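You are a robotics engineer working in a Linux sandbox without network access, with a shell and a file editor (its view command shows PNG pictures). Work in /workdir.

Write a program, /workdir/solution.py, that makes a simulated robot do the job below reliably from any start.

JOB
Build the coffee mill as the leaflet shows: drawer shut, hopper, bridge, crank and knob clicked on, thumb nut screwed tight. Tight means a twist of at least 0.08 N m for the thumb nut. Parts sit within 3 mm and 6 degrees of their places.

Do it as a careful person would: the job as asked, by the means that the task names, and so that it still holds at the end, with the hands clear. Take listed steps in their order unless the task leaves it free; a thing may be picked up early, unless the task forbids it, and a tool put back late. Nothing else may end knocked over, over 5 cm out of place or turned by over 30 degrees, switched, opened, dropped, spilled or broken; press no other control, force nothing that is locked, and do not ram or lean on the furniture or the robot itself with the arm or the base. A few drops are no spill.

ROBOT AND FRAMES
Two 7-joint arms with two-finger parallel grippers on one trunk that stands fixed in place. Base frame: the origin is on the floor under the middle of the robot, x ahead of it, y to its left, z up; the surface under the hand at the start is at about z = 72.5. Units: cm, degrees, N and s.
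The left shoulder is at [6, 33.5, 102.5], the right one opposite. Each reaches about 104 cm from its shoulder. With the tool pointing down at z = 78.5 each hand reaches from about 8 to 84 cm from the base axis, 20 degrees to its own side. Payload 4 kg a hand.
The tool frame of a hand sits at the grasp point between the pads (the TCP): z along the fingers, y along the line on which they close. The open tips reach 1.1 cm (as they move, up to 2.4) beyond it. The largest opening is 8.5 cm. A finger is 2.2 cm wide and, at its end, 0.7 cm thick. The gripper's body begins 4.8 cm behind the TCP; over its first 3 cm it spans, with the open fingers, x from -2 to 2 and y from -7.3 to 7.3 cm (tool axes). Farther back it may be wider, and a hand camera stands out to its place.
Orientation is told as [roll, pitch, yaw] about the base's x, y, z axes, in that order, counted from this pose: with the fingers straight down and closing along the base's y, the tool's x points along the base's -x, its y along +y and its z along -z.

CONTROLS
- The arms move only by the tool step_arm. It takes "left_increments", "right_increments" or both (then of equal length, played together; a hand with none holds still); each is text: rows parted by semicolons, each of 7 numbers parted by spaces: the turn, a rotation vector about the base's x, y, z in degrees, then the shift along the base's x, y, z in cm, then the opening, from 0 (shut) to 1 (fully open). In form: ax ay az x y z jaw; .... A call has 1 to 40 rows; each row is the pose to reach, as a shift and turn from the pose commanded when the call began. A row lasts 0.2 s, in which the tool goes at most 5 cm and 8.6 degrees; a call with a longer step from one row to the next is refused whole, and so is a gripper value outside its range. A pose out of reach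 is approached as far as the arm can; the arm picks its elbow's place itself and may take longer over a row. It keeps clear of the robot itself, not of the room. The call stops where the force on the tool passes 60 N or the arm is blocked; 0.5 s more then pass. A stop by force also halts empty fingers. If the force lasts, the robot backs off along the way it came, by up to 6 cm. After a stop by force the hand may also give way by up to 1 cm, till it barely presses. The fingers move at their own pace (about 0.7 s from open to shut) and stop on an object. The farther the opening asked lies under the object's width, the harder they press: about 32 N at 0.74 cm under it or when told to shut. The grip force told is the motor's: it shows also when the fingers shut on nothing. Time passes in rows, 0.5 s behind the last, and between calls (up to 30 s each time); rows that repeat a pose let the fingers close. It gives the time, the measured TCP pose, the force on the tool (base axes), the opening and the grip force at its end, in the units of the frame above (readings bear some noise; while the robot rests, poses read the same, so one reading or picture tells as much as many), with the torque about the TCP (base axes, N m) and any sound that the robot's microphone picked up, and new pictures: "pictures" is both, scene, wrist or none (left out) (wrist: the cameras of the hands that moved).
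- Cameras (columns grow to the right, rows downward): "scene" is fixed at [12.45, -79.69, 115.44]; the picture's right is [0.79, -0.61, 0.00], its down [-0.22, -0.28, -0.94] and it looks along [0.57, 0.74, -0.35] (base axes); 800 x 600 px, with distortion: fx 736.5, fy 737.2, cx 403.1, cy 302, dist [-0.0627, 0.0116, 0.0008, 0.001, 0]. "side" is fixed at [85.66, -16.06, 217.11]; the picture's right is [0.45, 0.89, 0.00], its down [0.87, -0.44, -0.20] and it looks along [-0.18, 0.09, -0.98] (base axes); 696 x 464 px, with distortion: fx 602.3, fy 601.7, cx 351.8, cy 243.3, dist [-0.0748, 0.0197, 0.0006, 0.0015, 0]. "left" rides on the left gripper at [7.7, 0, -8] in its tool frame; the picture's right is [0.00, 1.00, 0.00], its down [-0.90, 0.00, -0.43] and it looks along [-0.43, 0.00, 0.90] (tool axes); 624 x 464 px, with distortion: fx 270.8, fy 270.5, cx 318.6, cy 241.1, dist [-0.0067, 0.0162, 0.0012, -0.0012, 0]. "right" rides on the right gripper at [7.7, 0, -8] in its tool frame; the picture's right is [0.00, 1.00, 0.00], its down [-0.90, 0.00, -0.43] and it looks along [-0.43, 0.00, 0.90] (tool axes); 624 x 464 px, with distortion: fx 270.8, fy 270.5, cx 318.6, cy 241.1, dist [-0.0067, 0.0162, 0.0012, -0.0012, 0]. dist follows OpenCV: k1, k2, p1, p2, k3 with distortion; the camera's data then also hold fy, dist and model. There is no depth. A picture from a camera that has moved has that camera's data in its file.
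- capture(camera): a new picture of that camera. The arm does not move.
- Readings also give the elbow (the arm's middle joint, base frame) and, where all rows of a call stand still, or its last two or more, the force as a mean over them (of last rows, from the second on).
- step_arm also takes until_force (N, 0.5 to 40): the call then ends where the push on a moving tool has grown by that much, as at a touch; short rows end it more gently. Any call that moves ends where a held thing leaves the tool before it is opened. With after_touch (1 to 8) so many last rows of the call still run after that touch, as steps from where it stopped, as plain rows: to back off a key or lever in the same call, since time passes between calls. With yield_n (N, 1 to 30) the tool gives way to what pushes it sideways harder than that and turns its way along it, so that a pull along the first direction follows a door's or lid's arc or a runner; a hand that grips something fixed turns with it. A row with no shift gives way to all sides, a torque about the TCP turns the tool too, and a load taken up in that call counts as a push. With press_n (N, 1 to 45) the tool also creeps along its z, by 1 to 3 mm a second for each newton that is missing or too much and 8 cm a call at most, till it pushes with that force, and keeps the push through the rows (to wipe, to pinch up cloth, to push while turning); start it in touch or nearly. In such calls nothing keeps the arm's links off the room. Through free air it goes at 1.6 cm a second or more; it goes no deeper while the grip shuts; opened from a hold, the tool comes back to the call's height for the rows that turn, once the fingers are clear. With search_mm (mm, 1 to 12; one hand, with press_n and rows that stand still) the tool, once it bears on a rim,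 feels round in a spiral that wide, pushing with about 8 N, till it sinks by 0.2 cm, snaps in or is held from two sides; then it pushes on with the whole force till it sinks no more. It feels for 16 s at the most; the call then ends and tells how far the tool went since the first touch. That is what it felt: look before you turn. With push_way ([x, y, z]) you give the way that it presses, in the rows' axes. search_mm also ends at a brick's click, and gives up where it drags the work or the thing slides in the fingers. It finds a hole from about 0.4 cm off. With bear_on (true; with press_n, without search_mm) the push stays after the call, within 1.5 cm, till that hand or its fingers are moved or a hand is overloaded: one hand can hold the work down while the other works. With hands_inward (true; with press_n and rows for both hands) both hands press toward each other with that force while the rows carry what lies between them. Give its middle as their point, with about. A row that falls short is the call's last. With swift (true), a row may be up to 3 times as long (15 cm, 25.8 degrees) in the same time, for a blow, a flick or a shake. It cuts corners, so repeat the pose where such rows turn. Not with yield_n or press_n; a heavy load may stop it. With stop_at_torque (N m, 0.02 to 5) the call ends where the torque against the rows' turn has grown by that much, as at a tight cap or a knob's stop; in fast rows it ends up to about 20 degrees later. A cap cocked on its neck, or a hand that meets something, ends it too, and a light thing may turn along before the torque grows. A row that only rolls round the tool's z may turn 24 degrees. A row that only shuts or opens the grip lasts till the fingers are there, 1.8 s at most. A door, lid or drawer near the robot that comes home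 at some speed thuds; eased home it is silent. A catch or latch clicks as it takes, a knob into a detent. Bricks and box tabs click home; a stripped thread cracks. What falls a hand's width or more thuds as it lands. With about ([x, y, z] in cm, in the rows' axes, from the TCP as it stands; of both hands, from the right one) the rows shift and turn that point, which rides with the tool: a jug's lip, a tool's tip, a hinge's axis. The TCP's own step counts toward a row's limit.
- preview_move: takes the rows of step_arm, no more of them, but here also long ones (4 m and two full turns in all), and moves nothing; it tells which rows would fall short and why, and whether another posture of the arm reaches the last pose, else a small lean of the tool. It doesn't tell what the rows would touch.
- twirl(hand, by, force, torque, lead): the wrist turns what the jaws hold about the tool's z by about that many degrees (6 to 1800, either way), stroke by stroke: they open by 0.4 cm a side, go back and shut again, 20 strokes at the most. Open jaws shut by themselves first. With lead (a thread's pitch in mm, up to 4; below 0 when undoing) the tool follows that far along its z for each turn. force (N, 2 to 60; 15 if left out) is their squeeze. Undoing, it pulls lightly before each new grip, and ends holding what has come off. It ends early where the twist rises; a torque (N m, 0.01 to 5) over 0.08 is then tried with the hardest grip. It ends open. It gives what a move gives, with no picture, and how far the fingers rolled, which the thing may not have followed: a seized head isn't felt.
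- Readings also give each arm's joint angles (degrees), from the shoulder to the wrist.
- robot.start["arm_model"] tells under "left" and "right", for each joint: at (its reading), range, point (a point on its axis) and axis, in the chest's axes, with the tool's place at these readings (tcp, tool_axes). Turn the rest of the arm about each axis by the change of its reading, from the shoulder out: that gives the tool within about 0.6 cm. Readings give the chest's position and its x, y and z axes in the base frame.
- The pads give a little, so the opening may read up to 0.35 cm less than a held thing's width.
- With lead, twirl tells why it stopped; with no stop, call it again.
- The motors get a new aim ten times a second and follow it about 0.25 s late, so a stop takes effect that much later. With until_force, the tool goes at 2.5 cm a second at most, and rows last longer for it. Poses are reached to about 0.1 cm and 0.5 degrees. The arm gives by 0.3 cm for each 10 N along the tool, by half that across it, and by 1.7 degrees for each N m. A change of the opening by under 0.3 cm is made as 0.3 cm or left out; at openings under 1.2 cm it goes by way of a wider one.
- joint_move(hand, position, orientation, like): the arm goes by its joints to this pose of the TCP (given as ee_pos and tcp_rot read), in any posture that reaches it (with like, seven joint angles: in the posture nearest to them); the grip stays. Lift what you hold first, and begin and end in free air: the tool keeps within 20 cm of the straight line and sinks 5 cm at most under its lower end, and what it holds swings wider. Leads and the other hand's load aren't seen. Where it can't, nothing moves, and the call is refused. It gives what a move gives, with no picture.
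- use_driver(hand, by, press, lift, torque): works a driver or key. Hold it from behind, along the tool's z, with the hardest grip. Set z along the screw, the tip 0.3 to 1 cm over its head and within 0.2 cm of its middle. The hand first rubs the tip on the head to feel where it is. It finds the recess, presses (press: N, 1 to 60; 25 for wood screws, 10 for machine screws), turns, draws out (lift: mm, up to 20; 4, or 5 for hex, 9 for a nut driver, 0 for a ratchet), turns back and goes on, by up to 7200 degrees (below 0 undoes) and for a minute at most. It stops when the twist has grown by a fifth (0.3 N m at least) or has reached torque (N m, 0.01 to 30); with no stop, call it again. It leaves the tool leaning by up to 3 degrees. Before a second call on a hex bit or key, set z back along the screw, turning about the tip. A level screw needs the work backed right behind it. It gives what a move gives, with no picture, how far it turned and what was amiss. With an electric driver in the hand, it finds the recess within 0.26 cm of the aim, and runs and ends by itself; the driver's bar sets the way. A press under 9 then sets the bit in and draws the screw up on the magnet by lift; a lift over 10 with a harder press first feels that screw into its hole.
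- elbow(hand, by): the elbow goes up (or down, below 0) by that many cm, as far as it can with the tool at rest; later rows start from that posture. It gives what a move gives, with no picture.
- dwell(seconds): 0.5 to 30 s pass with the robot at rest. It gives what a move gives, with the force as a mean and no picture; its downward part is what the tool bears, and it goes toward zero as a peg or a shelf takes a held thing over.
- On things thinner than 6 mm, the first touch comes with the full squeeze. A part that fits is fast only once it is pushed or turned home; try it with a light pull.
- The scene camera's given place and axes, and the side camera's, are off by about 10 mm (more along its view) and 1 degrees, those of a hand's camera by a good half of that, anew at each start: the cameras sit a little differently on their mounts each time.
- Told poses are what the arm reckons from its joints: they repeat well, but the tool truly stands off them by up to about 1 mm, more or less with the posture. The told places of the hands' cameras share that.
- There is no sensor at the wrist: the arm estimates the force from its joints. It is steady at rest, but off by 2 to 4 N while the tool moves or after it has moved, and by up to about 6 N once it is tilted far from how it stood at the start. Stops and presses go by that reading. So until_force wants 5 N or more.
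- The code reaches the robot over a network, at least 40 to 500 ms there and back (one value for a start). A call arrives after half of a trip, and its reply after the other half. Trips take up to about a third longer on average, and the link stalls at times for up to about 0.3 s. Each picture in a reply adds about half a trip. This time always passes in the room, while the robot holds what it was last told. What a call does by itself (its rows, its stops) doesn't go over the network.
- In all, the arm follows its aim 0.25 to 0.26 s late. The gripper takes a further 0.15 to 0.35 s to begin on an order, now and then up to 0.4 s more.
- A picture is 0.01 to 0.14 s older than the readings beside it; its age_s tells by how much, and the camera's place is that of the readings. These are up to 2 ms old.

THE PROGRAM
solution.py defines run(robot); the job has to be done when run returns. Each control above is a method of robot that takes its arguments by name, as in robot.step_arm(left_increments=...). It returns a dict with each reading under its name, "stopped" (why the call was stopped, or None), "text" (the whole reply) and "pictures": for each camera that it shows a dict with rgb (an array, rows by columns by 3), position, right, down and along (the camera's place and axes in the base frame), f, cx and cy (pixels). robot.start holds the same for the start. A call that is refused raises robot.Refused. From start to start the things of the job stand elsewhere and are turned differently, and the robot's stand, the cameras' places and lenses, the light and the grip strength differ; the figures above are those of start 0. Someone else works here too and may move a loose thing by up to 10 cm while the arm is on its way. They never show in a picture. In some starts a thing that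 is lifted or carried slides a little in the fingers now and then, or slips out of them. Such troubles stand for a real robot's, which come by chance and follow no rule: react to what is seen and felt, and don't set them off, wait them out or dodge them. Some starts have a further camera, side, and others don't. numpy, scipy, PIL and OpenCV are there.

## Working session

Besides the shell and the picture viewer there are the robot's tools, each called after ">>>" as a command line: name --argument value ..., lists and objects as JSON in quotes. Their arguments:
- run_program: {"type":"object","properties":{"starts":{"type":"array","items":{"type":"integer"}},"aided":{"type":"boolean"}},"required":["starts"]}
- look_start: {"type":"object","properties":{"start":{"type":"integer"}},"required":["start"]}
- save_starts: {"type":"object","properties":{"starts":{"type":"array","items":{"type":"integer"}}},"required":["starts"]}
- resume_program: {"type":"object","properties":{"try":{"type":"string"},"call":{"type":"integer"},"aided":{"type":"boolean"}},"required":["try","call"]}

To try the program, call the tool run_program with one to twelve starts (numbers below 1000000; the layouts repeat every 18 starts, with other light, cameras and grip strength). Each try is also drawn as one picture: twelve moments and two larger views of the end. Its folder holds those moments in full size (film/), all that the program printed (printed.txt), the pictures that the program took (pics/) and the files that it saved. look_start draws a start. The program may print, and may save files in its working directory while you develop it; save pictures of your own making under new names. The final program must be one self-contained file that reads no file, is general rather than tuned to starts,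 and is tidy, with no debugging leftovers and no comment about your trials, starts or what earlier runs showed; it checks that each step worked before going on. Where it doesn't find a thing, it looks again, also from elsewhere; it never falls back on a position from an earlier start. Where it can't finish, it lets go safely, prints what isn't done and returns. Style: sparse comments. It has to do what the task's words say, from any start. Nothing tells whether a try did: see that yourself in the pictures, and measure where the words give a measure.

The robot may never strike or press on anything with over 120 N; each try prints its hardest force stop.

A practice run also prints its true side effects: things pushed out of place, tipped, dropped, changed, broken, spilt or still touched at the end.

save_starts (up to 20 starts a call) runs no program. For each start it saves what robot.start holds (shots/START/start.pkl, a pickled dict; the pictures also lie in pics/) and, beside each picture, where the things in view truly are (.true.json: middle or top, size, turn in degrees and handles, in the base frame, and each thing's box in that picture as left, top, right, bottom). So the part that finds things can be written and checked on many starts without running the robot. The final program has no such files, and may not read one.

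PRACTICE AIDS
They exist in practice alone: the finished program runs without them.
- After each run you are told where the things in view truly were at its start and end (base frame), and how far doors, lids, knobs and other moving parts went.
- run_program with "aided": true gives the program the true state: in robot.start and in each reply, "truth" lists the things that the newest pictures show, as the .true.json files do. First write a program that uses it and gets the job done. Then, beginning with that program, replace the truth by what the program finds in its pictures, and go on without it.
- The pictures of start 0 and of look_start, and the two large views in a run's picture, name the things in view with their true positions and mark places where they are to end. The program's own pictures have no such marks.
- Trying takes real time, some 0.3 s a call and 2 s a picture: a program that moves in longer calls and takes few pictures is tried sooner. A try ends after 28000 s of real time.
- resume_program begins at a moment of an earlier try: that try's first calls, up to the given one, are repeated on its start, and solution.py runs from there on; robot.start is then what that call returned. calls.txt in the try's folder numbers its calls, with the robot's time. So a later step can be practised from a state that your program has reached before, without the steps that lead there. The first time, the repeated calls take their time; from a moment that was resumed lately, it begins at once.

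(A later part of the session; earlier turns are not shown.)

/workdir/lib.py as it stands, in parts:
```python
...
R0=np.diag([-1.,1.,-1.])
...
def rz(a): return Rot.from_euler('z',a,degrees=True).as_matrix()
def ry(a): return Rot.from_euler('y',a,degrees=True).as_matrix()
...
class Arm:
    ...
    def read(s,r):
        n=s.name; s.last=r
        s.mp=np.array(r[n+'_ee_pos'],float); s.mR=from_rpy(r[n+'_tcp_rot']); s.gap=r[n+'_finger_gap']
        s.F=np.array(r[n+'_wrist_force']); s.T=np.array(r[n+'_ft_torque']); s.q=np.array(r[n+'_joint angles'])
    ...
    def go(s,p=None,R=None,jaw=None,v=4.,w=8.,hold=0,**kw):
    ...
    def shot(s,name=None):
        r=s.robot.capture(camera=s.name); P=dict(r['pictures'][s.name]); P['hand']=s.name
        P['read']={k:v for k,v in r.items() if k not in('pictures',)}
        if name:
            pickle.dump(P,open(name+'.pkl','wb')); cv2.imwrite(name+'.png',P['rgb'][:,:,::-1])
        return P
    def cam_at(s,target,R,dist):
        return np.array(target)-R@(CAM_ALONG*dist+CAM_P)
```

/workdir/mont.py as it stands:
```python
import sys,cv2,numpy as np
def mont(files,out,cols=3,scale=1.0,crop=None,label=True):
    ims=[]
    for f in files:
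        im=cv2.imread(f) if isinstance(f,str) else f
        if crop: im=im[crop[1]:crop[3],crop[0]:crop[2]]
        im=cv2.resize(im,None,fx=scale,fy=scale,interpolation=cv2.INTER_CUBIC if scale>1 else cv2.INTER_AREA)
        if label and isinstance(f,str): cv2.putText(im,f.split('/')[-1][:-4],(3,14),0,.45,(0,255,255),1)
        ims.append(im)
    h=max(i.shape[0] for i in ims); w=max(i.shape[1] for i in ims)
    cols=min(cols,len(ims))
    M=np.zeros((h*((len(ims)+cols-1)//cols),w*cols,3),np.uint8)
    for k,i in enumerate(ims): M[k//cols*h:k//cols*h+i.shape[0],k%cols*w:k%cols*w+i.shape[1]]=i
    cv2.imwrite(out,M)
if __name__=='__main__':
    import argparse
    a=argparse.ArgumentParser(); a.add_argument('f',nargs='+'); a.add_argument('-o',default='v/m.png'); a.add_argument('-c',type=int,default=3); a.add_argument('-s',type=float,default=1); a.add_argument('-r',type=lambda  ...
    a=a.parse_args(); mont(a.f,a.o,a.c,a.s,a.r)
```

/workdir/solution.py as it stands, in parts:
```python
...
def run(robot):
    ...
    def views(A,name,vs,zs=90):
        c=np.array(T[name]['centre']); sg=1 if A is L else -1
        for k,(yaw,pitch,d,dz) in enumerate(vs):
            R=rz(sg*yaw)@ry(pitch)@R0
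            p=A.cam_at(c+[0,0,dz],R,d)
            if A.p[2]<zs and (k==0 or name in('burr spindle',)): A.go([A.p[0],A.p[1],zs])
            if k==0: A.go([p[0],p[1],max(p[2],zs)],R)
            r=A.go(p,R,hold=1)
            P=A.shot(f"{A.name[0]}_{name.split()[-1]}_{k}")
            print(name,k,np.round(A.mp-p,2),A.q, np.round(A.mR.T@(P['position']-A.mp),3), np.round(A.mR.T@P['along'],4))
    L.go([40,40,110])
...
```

```bash
cd /workdir/runs/006_start27; python3 ../../mont.py r_case_{0,1,2,3,4,8,9,10,11}.png  -o ../../v/m.png
```

```text
(no output)
```

View /workdir/v/m.png

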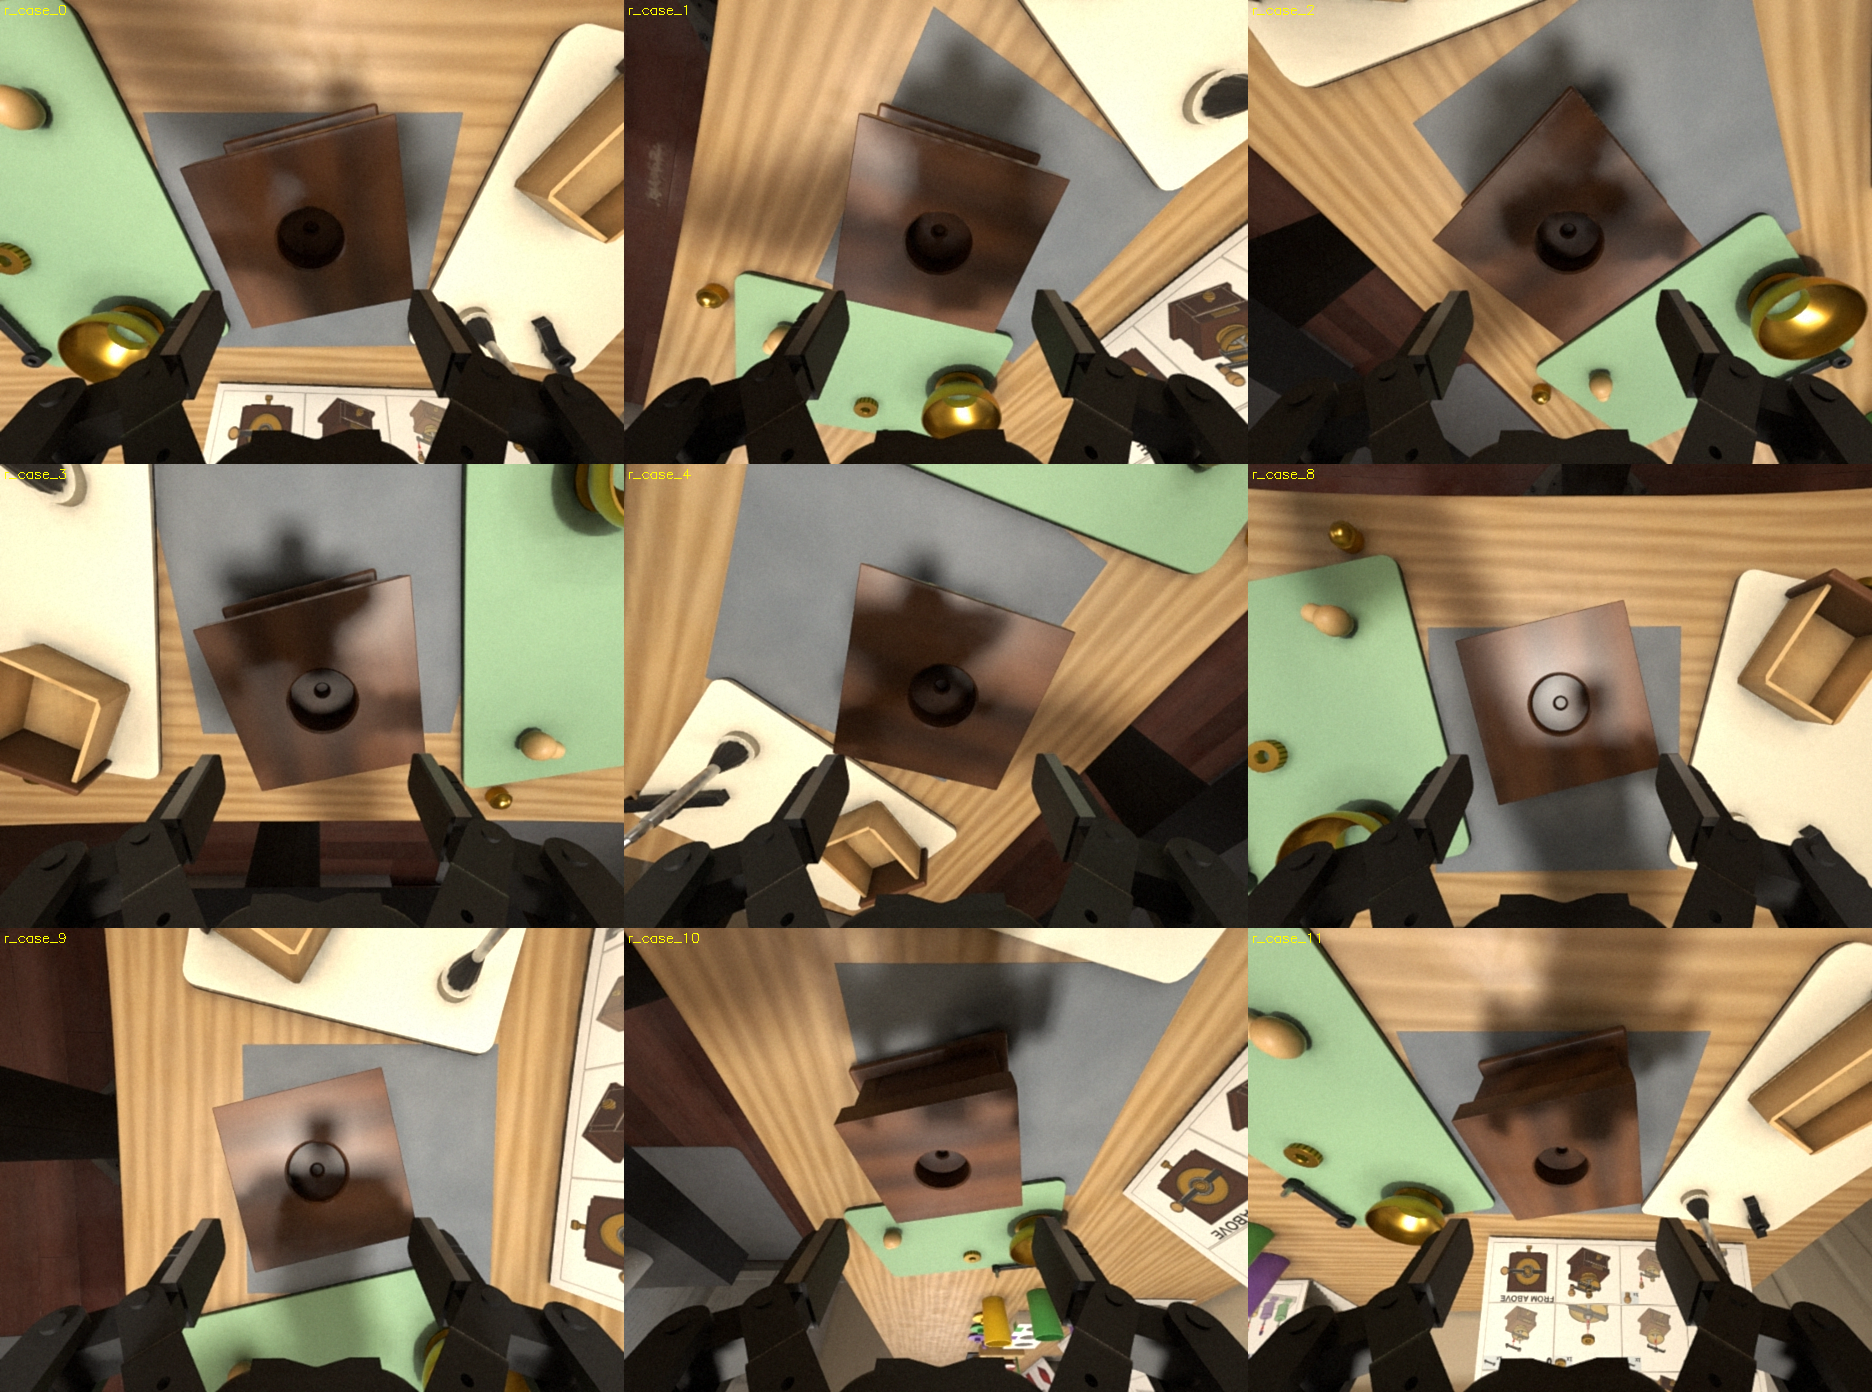

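```bash
cd /workdir; cat > vis.py <<'E'
import cv2
import numpy as np
from scipy.spatial.transform import Rotation

TABLE = 72.5
UP = np.array([0.0, 0.0, 1.0])
TOOL_DOWN = np.diag([-1.0, 1.0, -1.0])


def turn(vector):
    return Rotation.from_rotvec(np.radians(np.asarray(vector, float))).as_matrix()


def turn_of(matrix):
    return np.degrees(Rotation.from_matrix(matrix).as_rotvec())


def unit(v):
    return np.asarray(v, float) / max(np.linalg.norm(v), 1e-9)


def wrap(angle, period=360.0):
    return (angle + period / 2) % period - period / 2


class Pose:
    def __init__(self, p=(0, 0, 0), R=None):
        self.p = np.array(p, float)
        self.R = np.eye(3) if R is None else np.array(R, float)

    def __matmul__(self, other):
        if isinstance(other, Pose):
            return Pose(self.p + self.R @ other.p, self.R @ other.R)
        return np.asarray(other, float) @ self.R.T + self.p

    def inv(self):
        return Pose(-self.R.T @ self.p, self.R.T)

    def moved(self, shift):
        return Pose(self.p + shift, self.R)

    def nudged(self, d):
        return Pose(self.p + d[:3], turn(d[3:6]) @ self.R)

    @property
    def yaw(self):
        return np.degrees(np.arctan2(self.R[1, 0] - self.R[0, 1], self.R[0, 0] + self.R[1, 1]))

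    @property
    def tilt(self):
        return np.degrees(np.arccos(np.clip(self.R[2, 2], -1, 1)))


def flat(x, y, z, yaw=0.0):
    return Pose((x, y, z), turn((0, 0, yaw)))


# ---------------------------------------------------------------- shapes

class Block:
    def __init__(self, x, y, z, cut=False):
        self.low, self.high = np.array([x, y, z], float).T
        self.cut = cut

    def depth(self, points):
        return np.minimum(points - self.low, self.high - points).min(-1)

    def edges(self, step):
        axes = np.eye(3)
        for k in range(3):
            i, j = (k + 1) % 3, (k + 2) % 3
            count = max(1, round((self.high[k] - self.low[k]) / step))
            for a in (-1, 1):
                for b in (-1, 1):
                    p = np.zeros((count, 3))
                    p[:, k] = self.low[k] + (np.arange(count) + 0.5) / count * (self.high[k] - self.low[k])
                    p[:, i] = (self.high if a > 0 else self.low)[i]
                    p[:, j] = (self.high if b > 0 else self.low)[j]
                    yield p, axes[k], a * axes[i], b * axes[j], True


class Lathe:
    """A profile of (radius, height) corners, anticlockwise, turned about its z."""
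    CELL = 0.02

    def __init__(self, profile, pose=None, cut=False):
        self.profile = np.array(profile, float)
        self.pose = pose or Pose()
        self.cut = cut
        self.low = self.profile[:, 1].min() - 0.3
        cells = (self.profile - (0, self.low)) / self.CELL
        inner = np.zeros((int(cells[:, 1].max()) + 16, int(cells[:, 0].max()) + 16), np.uint8)
        cv2.fillPoly(inner, [np.round(cells).astype(np.int32)], 1)
        self.field = self.CELL * (cv2.distanceTransform(inner, cv2.DIST_L2, 3) - cv2.distanceTransform(1 - inner, cv2.DIST_L2, 3))

    def depth(self, points):
        q = self.pose.inv() @ points
        rows = np.clip(((q[..., 2] - self.low) / self.CELL + 0.5).astype(int), 0, self.field.shape[0] - 1)
        cols = np.minimum((np.hypot(q[..., 0], q[..., 1]) / self.CELL + 0.5).astype(int), self.field.shape[1] - 1)
        return self.field[rows, cols]

    def edges(self, step):
        def ring(angle, r, z):
            return np.stack(np.broadcast_arrays(r * np.cos(angle), r * np.sin(angle), z), -1) @ self.pose.R.T

        runs = np.roll(self.profile, -1, 0) - self.profile
        normals = runs[:, ::-1] * (1, -1) / np.linalg.norm(runs, axis=1)[:, None]
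        for k, (r, z) in enumerate(self.profile):
            if r > 0:
                count = max(12, round(2 * np.pi * r / step))
                a = np.arange(count) * 2 * np.pi / count
                yield (self.pose.p + ring(a, r, z), ring(a + np.pi / 2, 1, 0), ring(a, *normals[k - 1]), ring(a, *normals[k]),
                       normals[k - 1] @ normals[k] < 0.7)
            length = np.linalg.norm(runs[k])
            if normals[k, 0] > 0.05 and length > 0.15 and not self.cut:
                count, half = max(1, round(length / step)), np.pi / 48
                a = np.repeat(np.arange(48) * 2 * half, count)
                along = self.profile[k] + np.tile((np.arange(count) + 0.5) / count, 48)[:, None] * runs[k]
                yield (self.pose.p + ring(a, *along.T), ring(a, *runs[k] / length), ring(a - half, *normals[k]),
                       ring(a + half, *normals[k]), False)


class Shape:
    def __init__(self, *solids, step=0.25):
        self.solids = solids
        columns = []
        for n, solid in enumerate(solids):
            for m, (p, tangent, a, b, sharp) in enumerate(solid.edges(step)):
                sign = -1 if solid.cut else 1
                columns.append([np.broadcast_to(v, p.shape) for v in (p, tangent, sign * a, sign * b)]
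                               + [np.full(len(p), sharp), np.full(len(p), 100 * n + m)])
        columns = [np.concatenate(c) for c in zip(*columns)]
        surface = np.abs(self.depth(columns[0])) < 0.035
        self.points, self.tangents, self.side_a, self.side_b, self.sharp, self.ids = (c[surface] for c in columns)
        self.low, self.high = self.points.min(0), self.points.max(0)
        self.ray = np.arange(0.1, np.linalg.norm(self.high - self.low), min(0.25, step * 0.6))

    def depth(self, points):
        depth = np.max([s.depth(points) for s in self.solids if not s.cut], 0)
        for s in self.solids:
            if s.cut:
                depth = np.minimum(depth, -s.depth(points))
        return depth

    def seen_from(self, eye):
        """Indices of the edge points that show from there, and which of them are outlines."""
        rays = eye - self.points
        rays /= np.linalg.norm(rays, axis=1)[:, None]
        a, b = (rays * self.side_a).sum(1) > 0, (rays * self.side_b).sum(1) > 0
        index = np.flatnonzero((a != b) | (a & self.sharp))
        hidden = self.depth(self.points[index, None] + rays[index, None] * self.ray[:, None]).max(1) > 0.04
        index = index[~hidden]
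        return index, (a != b)[index]


# ---------------------------------------------------------------- pictures

CAMERA = Pose((7.7, 0.0, -8.02), turn((0, -25.5, 0)) @ turn((0, 0, 90)))


def tip_reach(gap):
    return np.sqrt(5.7 ** 2 - (gap / 2 - 0.6) ** 2) - 3.28


def sample(image, pixels):
    flat_list = pixels.reshape(-1, 2).astype(np.float32)
    count = len(flat_list)
    grid = np.resize(flat_list, (count // 512 + 1, 512, 2))
    values = cv2.remap(image, grid, None, cv2.INTER_LINEAR)
    return values.reshape(-1, *image.shape[2:])[:count].reshape(*pixels.shape[:-1], *image.shape[2:])


class View:
    """A hand camera's picture. mount is that camera's correction, shared by all its pictures."""

    def __init__(self, picture, mount, gap):
        self.rgb = np.asarray(picture["rgb"])[:, :, :3]
        axes = Rotation.from_matrix(np.array([picture[k] for k in ("right", "down", "along")]).T).as_matrix()
        self.told = Pose(picture["position"], axes)
        self.tool = self.told @ CAMERA.inv()
        self.mount = mount
        self.focal = np.array([picture["f"], picture.get("fy", picture["f"])])
        self.centre = np.array([picture["cx"], picture["cy"]])
        self.dist = picture.get("dist", np.zeros(5))
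        self.smooth = cv2.GaussianBlur(self.rgb.astype(np.float32), (0, 0), 0.7)
        self.slope_x = cv2.Sobel(self.smooth, -1, 1, 0, scale=1 / 8)
        self.slope_y = cv2.Sobel(self.smooth, -1, 0, 1, scale=1 / 8)
        self.gap = gap
        self.mask_hand()

    def mask_hand(self):
        self.clear = np.zeros(self.rgb.shape[:2], np.float32)
        self.clear[3:-3, 3:-3] = 1
        half, tip = self.gap / 2, tip_reach(self.gap)
        pad = [(x, y, z) for x in (-1.15, 1.15) for y in (half - 0.05, half + 0.8) for z in (tip + 0.05, tip - 3.9)]
        link = [(x, y, z) for x in (-2.0, 2.0) for y, z in ((half, tip - 3.8), (half + 3.2, tip - 3.6), (7.5, -6), (0, -6))]
        body = [(x, y, z) for x in (-3.9, 3.9) for y in (0, 3.9) for z in (-6.0, -7.0)]
        for corners in (pad, link, body):
            for side in (1, -1):
                outline = self.project(self.tool @ (np.array(corners) * (1, side, 1)))
                cv2.fillConvexPoly(self.clear, cv2.convexHull(np.round(outline).astype(np.int32)), 0)
        self.clear = cv2.erode(self.clear, np.ones((5, 5)))

    def pose(self, extra=0.0):
        d = self.mount + extra
        return self.told @ Pose(d[:3], turn(d[3:]))

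    def project(self, points, extra=0.0):
        q = self.pose(extra).inv() @ points
        depth = np.maximum(q[..., 2], 0.3)
        x, y = np.clip(q[..., 0] / depth, -3, 3), np.clip(q[..., 1] / depth, -3, 3)
        k1, k2, p1, p2, k3 = self.dist
        r2 = np.minimum(x * x + y * y, 2.5)
        gain = 1 + r2 * (k1 + r2 * (k2 + r2 * k3))
        bent = (x * gain + 2 * p1 * x * y + p2 * (r2 + 2 * x * x), y * gain + 2 * p2 * x * y + p1 * (r2 + 2 * y * y))
        return np.stack(bent, -1) * self.focal + self.centre

    def outline(self, shape, pose):
        """The shape's visible edge points: indices, outline flags, pixels and normals in the picture."""
        index, outer = shape.seen_from(pose.inv() @ self.pose().p)
        pixels = self.project(pose @ shape.points[index])
        along = self.project(pose @ (shape.points[index] + 0.05 * shape.tangents[index])) - pixels
        normals = along[:, ::-1] * (1, -1) / (np.linalg.norm(along, axis=1)[:, None] + 1e-9)
        keep = sample(self.clear, pixels) > 0.99
        return index[keep], outer[keep], pixels[keep], normals[keep]

    def contrast(self, pixels, normals):
        """Strength of an edge that runs across the normals, relative to the brightness there."""
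        gx, gy = sample(self.slope_x, pixels), sample(self.slope_y, pixels)
        across = np.linalg.norm(gx * normals[..., :1] + gy * normals[..., 1:], axis=-1)
        along = np.linalg.norm(gx * normals[..., 1:] - gy * normals[..., :1], axis=-1)
        return across, across ** 2 / (across ** 2 + along ** 2 + 1e-3)

    def find_edges(self, pixels, normals, reach):
        """Offset of the likeliest edge along each normal, and how clear it is (0 to 1)."""
        offsets = np.arange(-np.ceil(reach) - 1, np.ceil(reach) + 1.01, 0.5)
        spots = pixels[:, None] + normals[:, None] * offsets[:, None]
        strength, straight = self.contrast(spots, normals[:, None])
        peak = np.zeros(strength.shape, bool)
        peak[:, 1:-1] = (strength[:, 1:-1] >= strength[:, :-2]) & (strength[:, 1:-1] > strength[:, 2:])
        clear = strength ** 2 / (strength ** 2 + 25) * straight ** 3 * peak * sample(self.clear, spots)
        best = np.clip((clear * strength ** 0.3 * np.exp(-(offsets / reach) ** 2)).argmax(1), 2, len(offsets) - 3)
        rows = np.arange(len(best))
        a, b, c = (strength[rows, best + k] for k in (-2, 0, 2))
        shift = np.clip((a - c) / (2 * np.minimum(a - 2 * b + c, -1e-3)), -0.5, 0.5)
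        return offsets[best] + shift, clear[rows, best]


FREE = (3.0, 3.0, 3.0, 30.0, 30.0, 30.0)
LEVEL = (3.0, 3.0, 0.1, 0.02, 0.02, 30.0)
MOUNT_SPREAD = np.array([0.5, 0.5, 0.5, 0.7, 0.7, 0.7])


def fit(shape, pose, views, spread=FREE, reaches=(8, 5, 3, 2, 2), calibrate=False):
    """Moves the shape's edges onto those in the pictures; spread (cm, degrees) says how far it may stray."""
    size = 12 if calibrate else 6
    prior = 1 / np.concatenate([spread, MOUNT_SPREAD])[:size] ** 2
    steps = np.eye(12) * np.tile([0.01] * 3 + [0.1] * 3, 2)
    start = pose
    for reach in reaches:
        rows = []
        for view in views:
            index, outer, pixels, normals = view.outline(shape, pose)
            if len(index):
                offset, clear = view.find_edges(pixels, normals, reach)
                slopes = [((view.project(pose.nudged(d) @ shape.points[index], d[6:]) - pixels) * normals).sum(1) / d.sum()
                          for d in steps[:size]]
                rows.append((np.array(slopes).T, offset, clear * np.where(outer, 1.0, 0.5)))
        if not rows:
            break
        slopes, offset, clear = (np.concatenate(c) for c in zip(*rows))
        strayed = np.concatenate([pose.p - start.p, turn_of(pose.R @ start.R.T), views[0].mount])[:size]
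        change = np.zeros(size)
        for width in (reach, reach * 0.6, reach * 0.4, reach * 0.3):
            weight = clear / (1 + ((offset - slopes @ change) / width) ** 2) ** 2 / (0.5 * reach) ** 2
            change = np.linalg.solve((slopes.T * weight) @ slopes + np.diag(prior), slopes.T @ (weight * offset) - prior * strayed)
        pose = pose.nudged(change)
        if calibrate:
            views[0].mount += change[6:]
    return pose


def match(shape, pose, views, slack=1.0):
    """The share of the shape's outline that the pictures bear out."""
    hits = total = 0.0
    for view in views:
        index, outer, pixels, normals = view.outline(shape, pose)
        if len(index):
            offset, clear = view.find_edges(pixels, normals, 2 * slack)
            weight = np.where(outer, 1.0, 0.4)
            hits += (weight * clear * np.exp(-(offset / slack) ** 2 / 2)).sum()
            total += weight.sum()
    return hits / (total + 5)
E
cat > dev.py <<'E'
import pickle,glob,cv2,numpy as np
from vis import *
from mont import mont
np.set_printoptions(precision=3,suppress=True,linewidth=200)
def load(f,mount,gap=None):
    P=pickle.load(open(f,'rb')); v=View(P,mount,gap if gap is not None else P.get('gap',8.5)); v.name=f; return v
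def draw(v,items,half=None,out=450,centre=None,mask=True):
    shape,pose=items[0]
    px=v.project(pose@shape.points); c=(px.min(0)+px.max(0))/2 if centre is None else v.project(np.array(centre))
    h=half or max(px.max(0)-px.min(0))*0.6+4
    s=out/(2*h)
    M=np.array([[s,0,out/2-s*c[0]],[0,s,out/2-s*c[1]]])
    im=cv2.warpAffine(np.ascontiguousarray(v.rgb[:,:,::-1]),M,(out,out),flags=cv2.INTER_CUBIC)
    im=(255*(im/255.)**0.75).astype(np.uint8)
    if mask:
        m=cv2.warpAffine(v.clear,M,(out,out))>0.5
        cs,_=cv2.findContours(m.astype(np.uint8),cv2.RETR_LIST,cv2.CHAIN_APPROX_NONE); cv2.drawContours(im,cs,-1,(255,128,0),1)
    for shape,pose in items:
        idx,outer,px,n=v.outline(shape,pose)
        for q,o in zip(px*s+M[:,2],outer):
            cv2.circle(im,(int(q[0]*16),int(q[1]*16)),20,(0,0,255) if o else (255,255,0),-1,cv2.LINE_AA,4)
    return im
def resid(shape,pose,views,reach=3):
    D={}
    for v in views:
        idx,outer,px,n=v.outline(shape,pose)
        if not len(idx): continue
        off,cl=v.find_edges(px,n,reach)
        J=[((v.project(pose@(shape.points[idx]+0.01*s[idx]))-px)*n).sum(1)/0.01 for s in (shape.side_a,shape.side_b)]
        for k,i in enumerate(idx): D.setdefault(shape.ids[i],[]).append((J[0][k],J[1][k],off[k],cl[k],i))
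    for i in sorted(D):
        a=np.array(D[i])
        if len(a)<8: continue
        j=int(a[0,4]); sa,sb=shape.side_a[j],shape.side_b[j]
        w=a[:,3].copy(); x=np.zeros(2); J=a[:,:2]
        for it in range(8):
            w=a[:,3]/(1+((a[:,2]-J@x)/(1.5 if it<3 else 0.6))**2)**2
            x=np.linalg.solve((J.T*w)@J+np.eye(2)*100,J.T@(w*a[:,2]))
        print(i,len(a),'clear %.2f'%a[:,3].mean(),'pt',shape.points[j].round(2),'move',(x[0]*sa+x[1]*sb).round(3),'rms %.2f'%np.sqrt((w*(a[:,2]-J@x)**2).sum()/w.sum()))
def ortho(v,pose,half,res=50):
    g=np.arange(-half*res,half*res)/res
    X,Y=np.meshgrid(g,-g); P=pose@np.stack([X,Y,0*X],-1)
    px=v.project(P).astype(np.float32)
    im=cv2.remap(np.ascontiguousarray(v.rgb[:,:,::-1]),px,None,cv2.INTER_CUBIC)
    im=(255*(im/255.)**0.7).astype(np.uint8)
    o=im.copy()
    for k in range(-int(half),int(half)+1):
        a=int(half*res+k*res); cv2.line(o,(a,0),(a,len(g)),(255,255,0) if k else (0,0,255),1); cv2.line(o,(0,a),(len(g),a),(255,255,0) if k else (0,0,255),1)
    return cv2.addWeighted(im,0.7,o,0.3,0)
E
cat > t1.py <<'E'
from dev import *
import time
CASE=Shape(Block((-6.2,6.2),(-6.2,6.2),(6.0,8.2)),Lathe([(0,6.2),(2.2,6.2),(2.2,8.2),(2.2,9),(0,9)],cut=True),step=0.4)
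for h in 'rl':
    m=np.zeros(6)
    V=[load(f'runs/006_start27/{h}_case_{k}.pkl',m) for k in range(12)]
    p=flat(56.7,-8.1,72.5,13)
    t=time.time()
    p=fit(CASE,p,V,(3,3,1,.01,.01,10),(20,14,10,6,4,3,2,2),True)
    print(time.time()-t,p.p,p.yaw,m,match(CASE,p,V))
    resid(CASE,p,V,5)
    if h=='r': mont([draw(v,[(CASE,p)],half=200) for v in V],'v/m.png',4)
E
python3 t1.py
```

```text
0.2897360324859619 [56.874 -8.441 72.544] 13.984048858544206 [ 0.087 -0.012 -1.569 -0.528  0.243 -0.39 ] 0.7106257802400271
0 62 clear 0.90 pt [-6.  -6.2  6. ] move [-0.    -0.022 -0.004] rms 0.38
1 366 clear 0.94 pt [-6.  -6.2  8.2] move [0.    0.02  0.022] rms 0.28
2 93 clear 0.73 pt [-6.   6.2  6. ] move [0.    0.036 0.072] rms 0.34
3 370 clear 0.89 pt [-6.   6.2  8.2] move [ 0.    -0.011  0.022] rms 0.26
4 93 clear 0.64 pt [-6.2 -6.   6. ] move [0.004 0.    0.053] rms 0.28
5 62 clear 0.93 pt [ 6.2 -6.   6. ] move [ 0.05   0.    -0.004] rms 0.44
6 368 clear 0.86 pt [-6.2 -6.   8.2] move [-0.001  0.     0.001] rms 0.26
7 369 clear 0.90 pt [ 6.2 -6.   8.2] move [ 0.013  0.    -0.027] rms 0.27
8 25 clear 0.88 pt [-6.2  -6.2   6.22] move [ 0.025 -0.026  0.   ] rms 0.33
9 30 clear 0.80 pt [-6.2   6.2   6.22] move [-0.019 -0.012 -0.   ] rms 0.30
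10 20 clear 0.73 pt [ 6.2  -6.2   6.22] move [ 0.008 -0.046  0.   ] rms 0.33
11 20 clear 0.79 pt [6.2  6.2  6.22] move [-0.009 -0.03  -0.   ] rms 0.41
100 253 clear 0.73 pt [2.2 0.  6.2] move [-0.01  -0.     0.012] rms 0.29
0.28902268409729004 [56.762 -8.309 72.509] 13.551348728385234 [ 0.779 -0.566  0.965 -0.317  0.12  -0.116] 0.6919482152528517
0 93 clear 0.85 pt [-6.  -6.2  6. ] move [ 0.    -0.005  0.12 ] rms 0.37
1 356 clear 0.93 pt [-6.  -6.2  8.2] move [0.    0.013 0.02 ] rms 0.41
2 31 clear 0.87 pt [-6.   6.2  6. ] move [ 0.    -0.062  0.003] rms 0.26
3 355 clear 0.87 pt [-6.   6.2  8.2] move [ 0.    -0.016  0.03 ] rms 0.27
4 93 clear 0.71 pt [-6.2 -6.   6. ] move [0.023 0.    0.077] rms 0.32
5 62 clear 0.95 pt [ 6.2 -6.   6. ] move [-0.062  0.     0.014] rms 0.28
6 361 clear 0.90 pt [-6.2 -6.   8.2] move [0.019 0.    0.03 ] rms 0.28
7 359 clear 0.92 pt [ 6.2 -6.   8.2] move [ 0.006  0.    -0.022] rms 0.29
8 30 clear 0.87 pt [-6.2  -6.2   6.22] move [ 0.06  -0.016  0.   ] rms 0.36
9 20 clear 0.83 pt [-6.2   6.2   6.22] move [-0.017 -0.039 -0.   ] rms 0.18
10 25 clear 0.81 pt [ 6.2  -6.2   6.22] move [-0.039 -0.038 -0.   ] rms 0.43
11 10 clear 0.71 pt [6.2  6.2  6.22] move [ 0.002 -0.001  0.   ] rms 0.29
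100 243 clear 0.66 pt [2.2 0.  6.2] move [-0.009  0.    -0.023] rms 0.25
```

View /workdir/v/m.png

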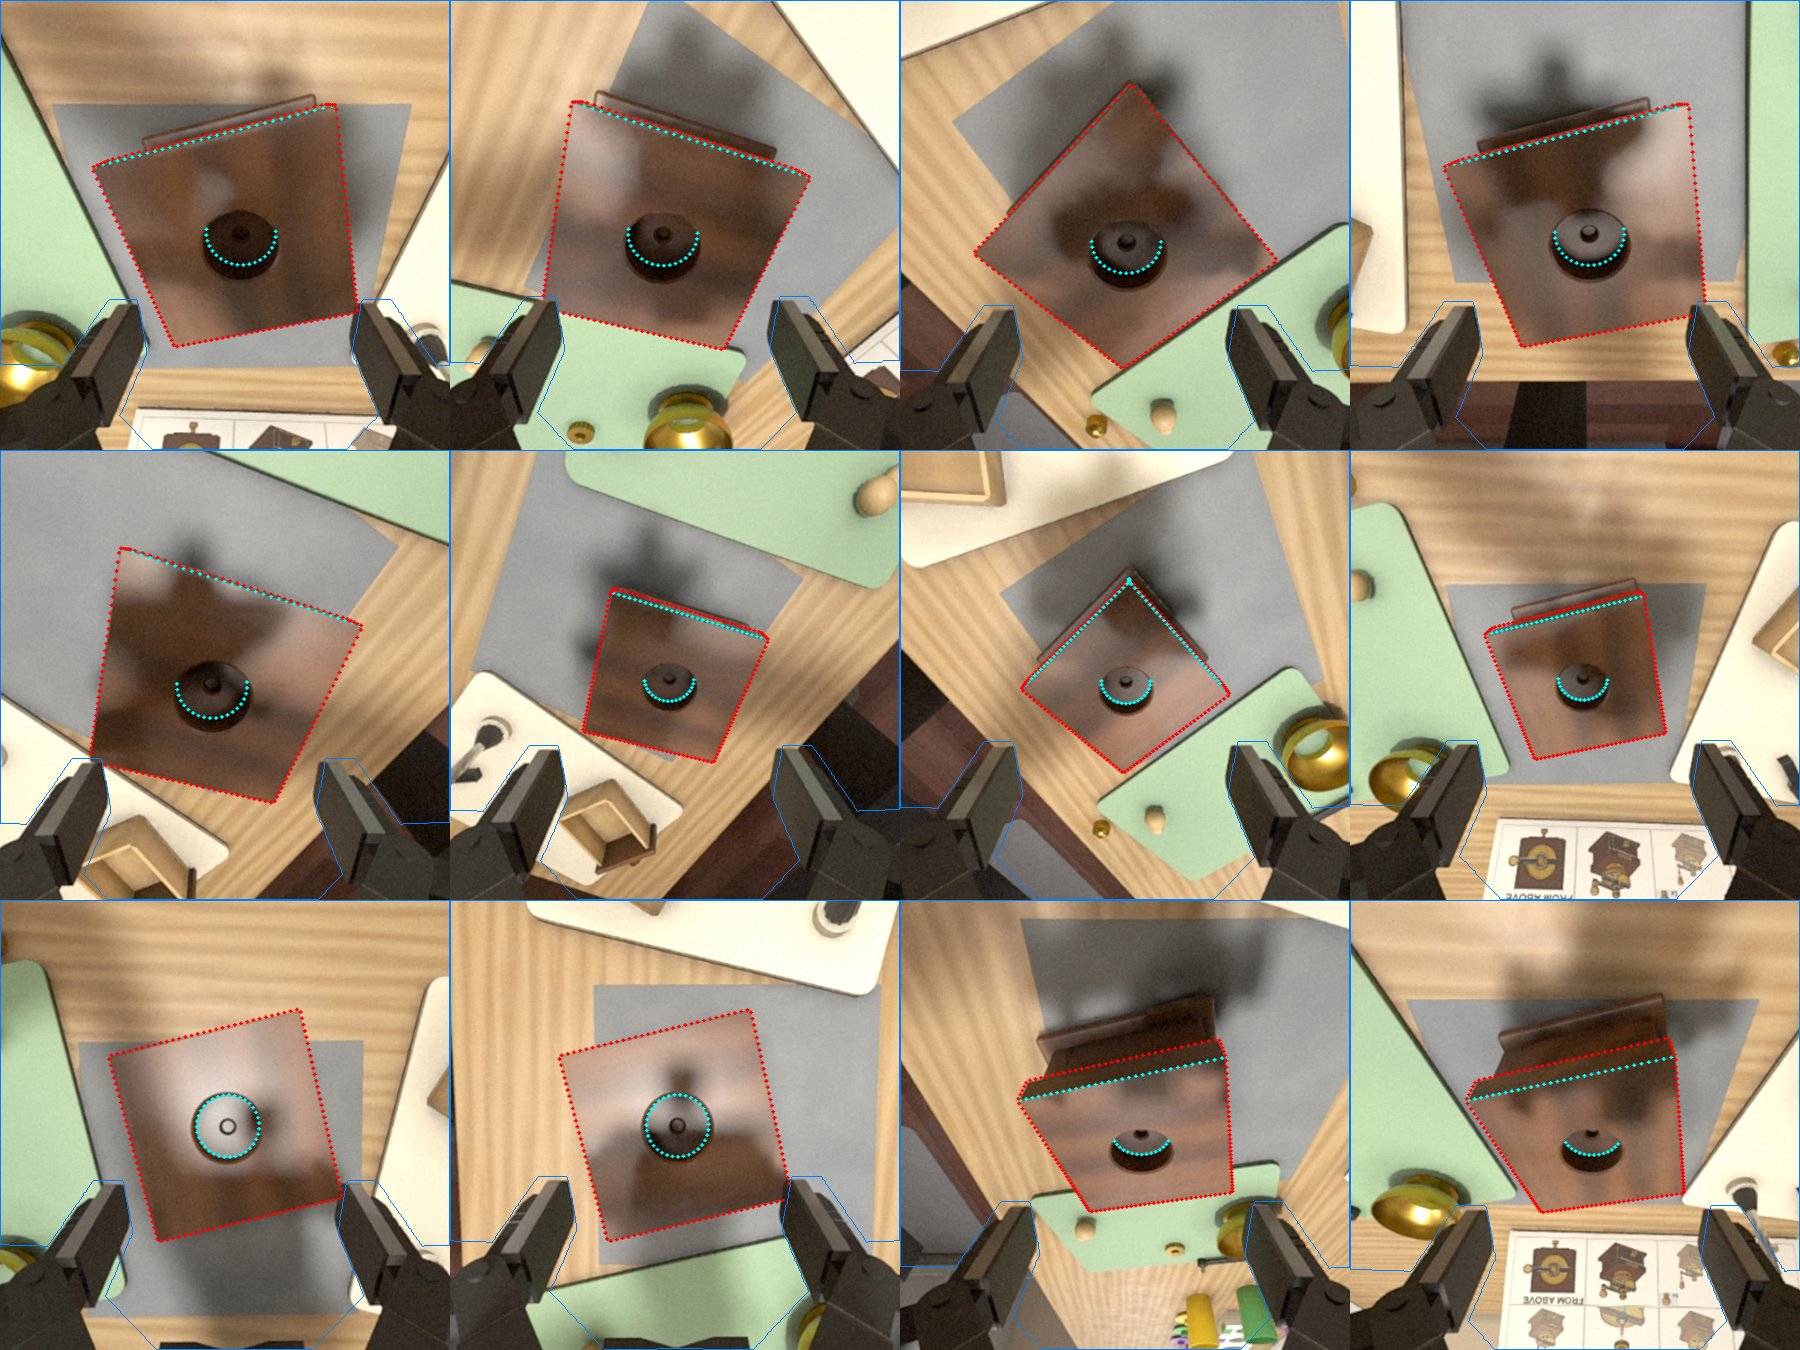

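```bash
cd /workdir; python3 - <<'E'
s=open('vis.py').read()
s=s.replace("""                sign = -1 if solid.cut else 1
                columns.append([np.broadcast_to(v, p.shape) for v in (p, tangent, sign * a, sign * b)]
""","""                if solid.cut:
                    a, b = (np.where(self.depth(p + 0.15 * (u - v))[:, None] > 0, -u, u) for u, v in ((a, b), (b, a)))
                columns.append([np.broadcast_to(v, p.shape) for v in (p, tangent, a, b)]
""")
open('vis.py','w').write(s)
s=open('lib.py').read()
s=s.replace("P['read']={k:v for k,v in r.items() if k not in('pictures',)}","P['gap']=s.gap; P['ee']=s.mp.copy(); P['eeR']=s.mR.copy()")
open('lib.py','w').write(s)
E
cat > solution.py <<'E'
import sys; sys.path.insert(0,'/workdir')
from lib import *
def run(robot):
    L=Arm(robot,'left'); Rr=Arm(robot,'right')
    T={t['name']:t for t in robot.start['truth']}
    json.dump(T,open('truth.json','w'))
    def views(A,name,vs,zs=88):
        c=np.array(T[name]['centre']); sg=1 if A is L else -1
        for k,(yaw,pitch,d,dz) in enumerate(vs):
            R=rz(sg*yaw)@ry(pitch)@R0
            p=A.cam_at(c+[0,0,dz],R,d)
            if A.p[2]<zs: A.go([A.p[0],A.p[1],zs])
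            if p[2]<zs: A.go([p[0],p[1],zs],R)
            r=A.go(p,R,hold=1)
            P=A.shot(f"{A.name[0]}_{name.split()[-1]}_{k}")
    L.go([40,45,110],rz(40)@R0)
    V=[(0,0,16,4),(90,0,16,4),(180,0,16,4),(90,0,24,4),(90,22,18,4),(0,-25,20,4)]
    views(Rr,'coffee mill case',V+[(0,-35,21,0)])
    V2=[(0,0,13.5,0),(90,22,13.5,0),(180,0,13.5,0),(0,-35,13,0)]
    for n in ['notched collar','crank knob','thumb nut']:
        views(Rr,n,V2)
    views(Rr,'mill crank',[(0,0,15,0),(90,22,15,0),(180,0,15,0),(70,-30,13,0)])
    views(Rr,'bean hopper',[(0,0,16,0),(90,22,16,0),(180,0,16,0),(0,-35,18,0)])
    Rr.go(Rr.p+[0,0,10]); Rr.go([40,-40,110],rz(-90)@R0)
    views(L,'coffee mill case',V)
    views(L,'burr ring',[(0,0,15,0),(90,22,15,0),(180,0,15,0),(90,-30,15,0)])
    views(L,'bearing bridge',[(0,0,15,0),(90,22,15,0),(180,0,15,0),(110,-35,13,0)])
    views(L,'grounds drawer',[(0,0,18,0),(90,22,18,0),(180,0,18,0),(250,-25,19,0),(100,-25,19,0)])
    views(L,'burr spindle',[(0,0,14,5.5),(90,22,14,5.5),(180,0,14,5.5),(0,-35,15,5),(0,-35,15,-2)],92)
    L.go([45,20,100],R0)
    for j in (0.85,0.6,0.35,0.15,0):
        L.go(jaw=j,hold=4); L.shot(f'l_gap_{int(j*100)}'); print(j,L.gap)
E
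```

```text
(no output)
```

>>> run_program --starts '[22]' --aided true

```text
start 22: the program ran to its end; ended at 296 s after 204 calls; force stops 0; side effects: none; picture: runs/007_start22/film.png
truly, at the start (base frame, cm): coffee mill case middle [55.7, -8.6, 76.6], turned -97.0 degrees; grounds drawer middle [38.1, 6.3, 75.5], turned 98.0 degrees; burr ring middle [42.8, 22.7, 74.8], turned 5.0 degrees; burr spindle middle [63.3, 9.6, 79.1], turned -86.0 degrees; notched collar middle [54.2, -27.0, 73.7], turned -156.0 degrees; bean hopper middle [43.1, -46.2, 75.1], turned 4.0 degrees; bearing bridge middle [60.1, 24.2, 74.0], turned 148.0 degrees; mill crank middle [62.1, -41.9, 74.1], turned -27.0 degrees; thumb nut middle [39.8, -25.0, 74.2], turned -36.0 degrees; crank knob middle [33.1, -21.0, 73.7], turned 110.0 degrees; cream prep board middle [52.9, 14.3, 73.4], turned -86.0 degrees; green prep board middle [46.2, -34.2, 72.9], turned -88.0 degrees
truly, at the end (base frame, cm): coffee mill case middle [55.7, -8.6, 76.6], turned -97.0 degrees; grounds drawer middle [38.1, 6.3, 75.5], turned 98.0 degrees; burr ring middle [42.8, 22.7, 74.8], turned 5.0 degrees; burr spindle middle [63.3, 9.6, 79.1], turned -86.0 degrees; notched collar middle [54.2, -27.0, 73.7], turned -156.0 degrees; bean hopper middle [43.1, -46.2, 75.1], turned 4.0 degrees; bearing bridge middle [60.1, 24.2, 74.0], turned 148.0 degrees; mill crank middle [62.1, -41.9, 74.1], turned -27.0 degrees; thumb nut middle [39.8, -25.0, 74.2], turned -36.0 degrees; crank knob middle [33.1, -21.0, 73.7], turned 110.0 degrees; cream prep board middle [52.9, 14.3, 73.4], turned -86.0 degrees; green prep board middle [46.2, -34.2, 72.9], turned -88.0 degrees; yellow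 beaker middle [58.5, -60.0, 76.9], turned -90.0 degrees
  resync None [-0.24  0.14  8.98]
  resync None [-0.31  0.08  9.12]
  resync None [ 1.2  -0.02  0.09]
  resync None [ 1.26 -0.04  6.16]
0.85 7.23
0.6 5.12
0.35 2.91
0.15 1.25
0 0.0
```

```bash
cd /workdir; cat > shapes.py <<'E'
from vis import *
def tube(inner,outer,low,high,x=0.0):
    return Lathe([(inner,low),(outer,low),(outer,high),(inner,high)],Pose((x,0,0)))
CASE=Shape(Block((-6.2,6.2),(-6.2,6.2),(6.0,8.2)),Lathe([(0,6.2),(2.2,6.2),(2.2,8.2),(0,8.2)],cut=True),step=0.4)
E
cat > t2.py <<'E'
from dev import *
from shapes import *
import json
D='runs/007_start22/'
T=json.load(open(D+'truth.json'))
M={}
for h in 'rl':
    m=M[h]=np.zeros(6)
    V=[load(D+f'{h}_case_{k}.pkl',m) for k in range(6)]
    t=T['coffee mill case']
    p=flat(*t['centre'][:2],72.5,t['yaw'])
    p=fit(CASE,p,V,(3,3,1,.01,.01,10),(20,14,10,6,4,3,2,2),True)
    M[h+'case']=p
    if __name__=='__main__':
      print(p.p,p.yaw,m,match(CASE,p,V))
      for v in V:
        P=pickle.load(open(v.name,'rb')); print(v.tool.p-P['ee'],turn_of(v.tool.R@P['eeR'].T))
def views(n):
    return [load(f,M[f.split('/')[-1][0]]) for f in sorted(glob.glob(D+f'?_{n}_?.pkl'))]
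def side(v,c,half,res):
    # picture rectified on the vertical plane through c that faces the camera
    d=v.pose().p-c; d[2]=0; d=unit(d)
    return ortho(v,Pose(c,np.array([np.cross(UP,d),UP,d]).T),half,res)
if __name__=='__main__':
    ims=[]
    for n,full in [('collar','notched collar'),('nut','thumb nut'),('knob','crank knob'),('ring','burr ring')]:
        c=np.array(T[full]['centre']); V=views(n)
        top=c.copy(); top[2]=T[full]['foot_top_z'][1] if n!='knob' else c[2]
        ims+=[ortho(v,Pose(top),3,75) for v in V[:3]]+[side(V[3],c,3,75)]
    mont(ims,'v/m.png',4)
E
python3 t2.py
```

```text
[55.592 -8.594 72.519] -96.71955949203033 [-0.472 -0.164 -1.329  0.157  0.268 -0.471] 0.6892159002752228
[ 0.199  0.039 -0.041] [ 0.033  0.006 -0.041]
[ 0.167 -0.011 -0.04 ] [0.049 0.044 0.017]
[ 0.146  0.029 -0.046] [ 0.005  0.001 -0.022]
[ 0.171  0.039 -0.017] [ 0.078 -0.015 -0.022]
[ 0.187  0.052 -0.011] [ 0.052  0.003 -0.008]
[ 0.199  0.016 -0.018] [0.011 0.028 0.019]
[55.401 -8.514 72.628] -96.93458528182727 [ 0.372  0.29   0.28  -0.264 -0.205  0.321] 0.7185298132834625
[-0.003  0.055  0.059] [0.029 0.006 0.024]
[0.01  0.054 0.073] [-0.001  0.     0.063]
[-0.043  0.061  0.103] [0.001 0.05  0.031]
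[0.001 0.065 0.087] [-0.047  0.062  0.031]
[-0.028  0.032  0.044] [-0.072 -0.004  0.026]
[0.033 0.045 0.028] [0.017 0.029 0.007]
```

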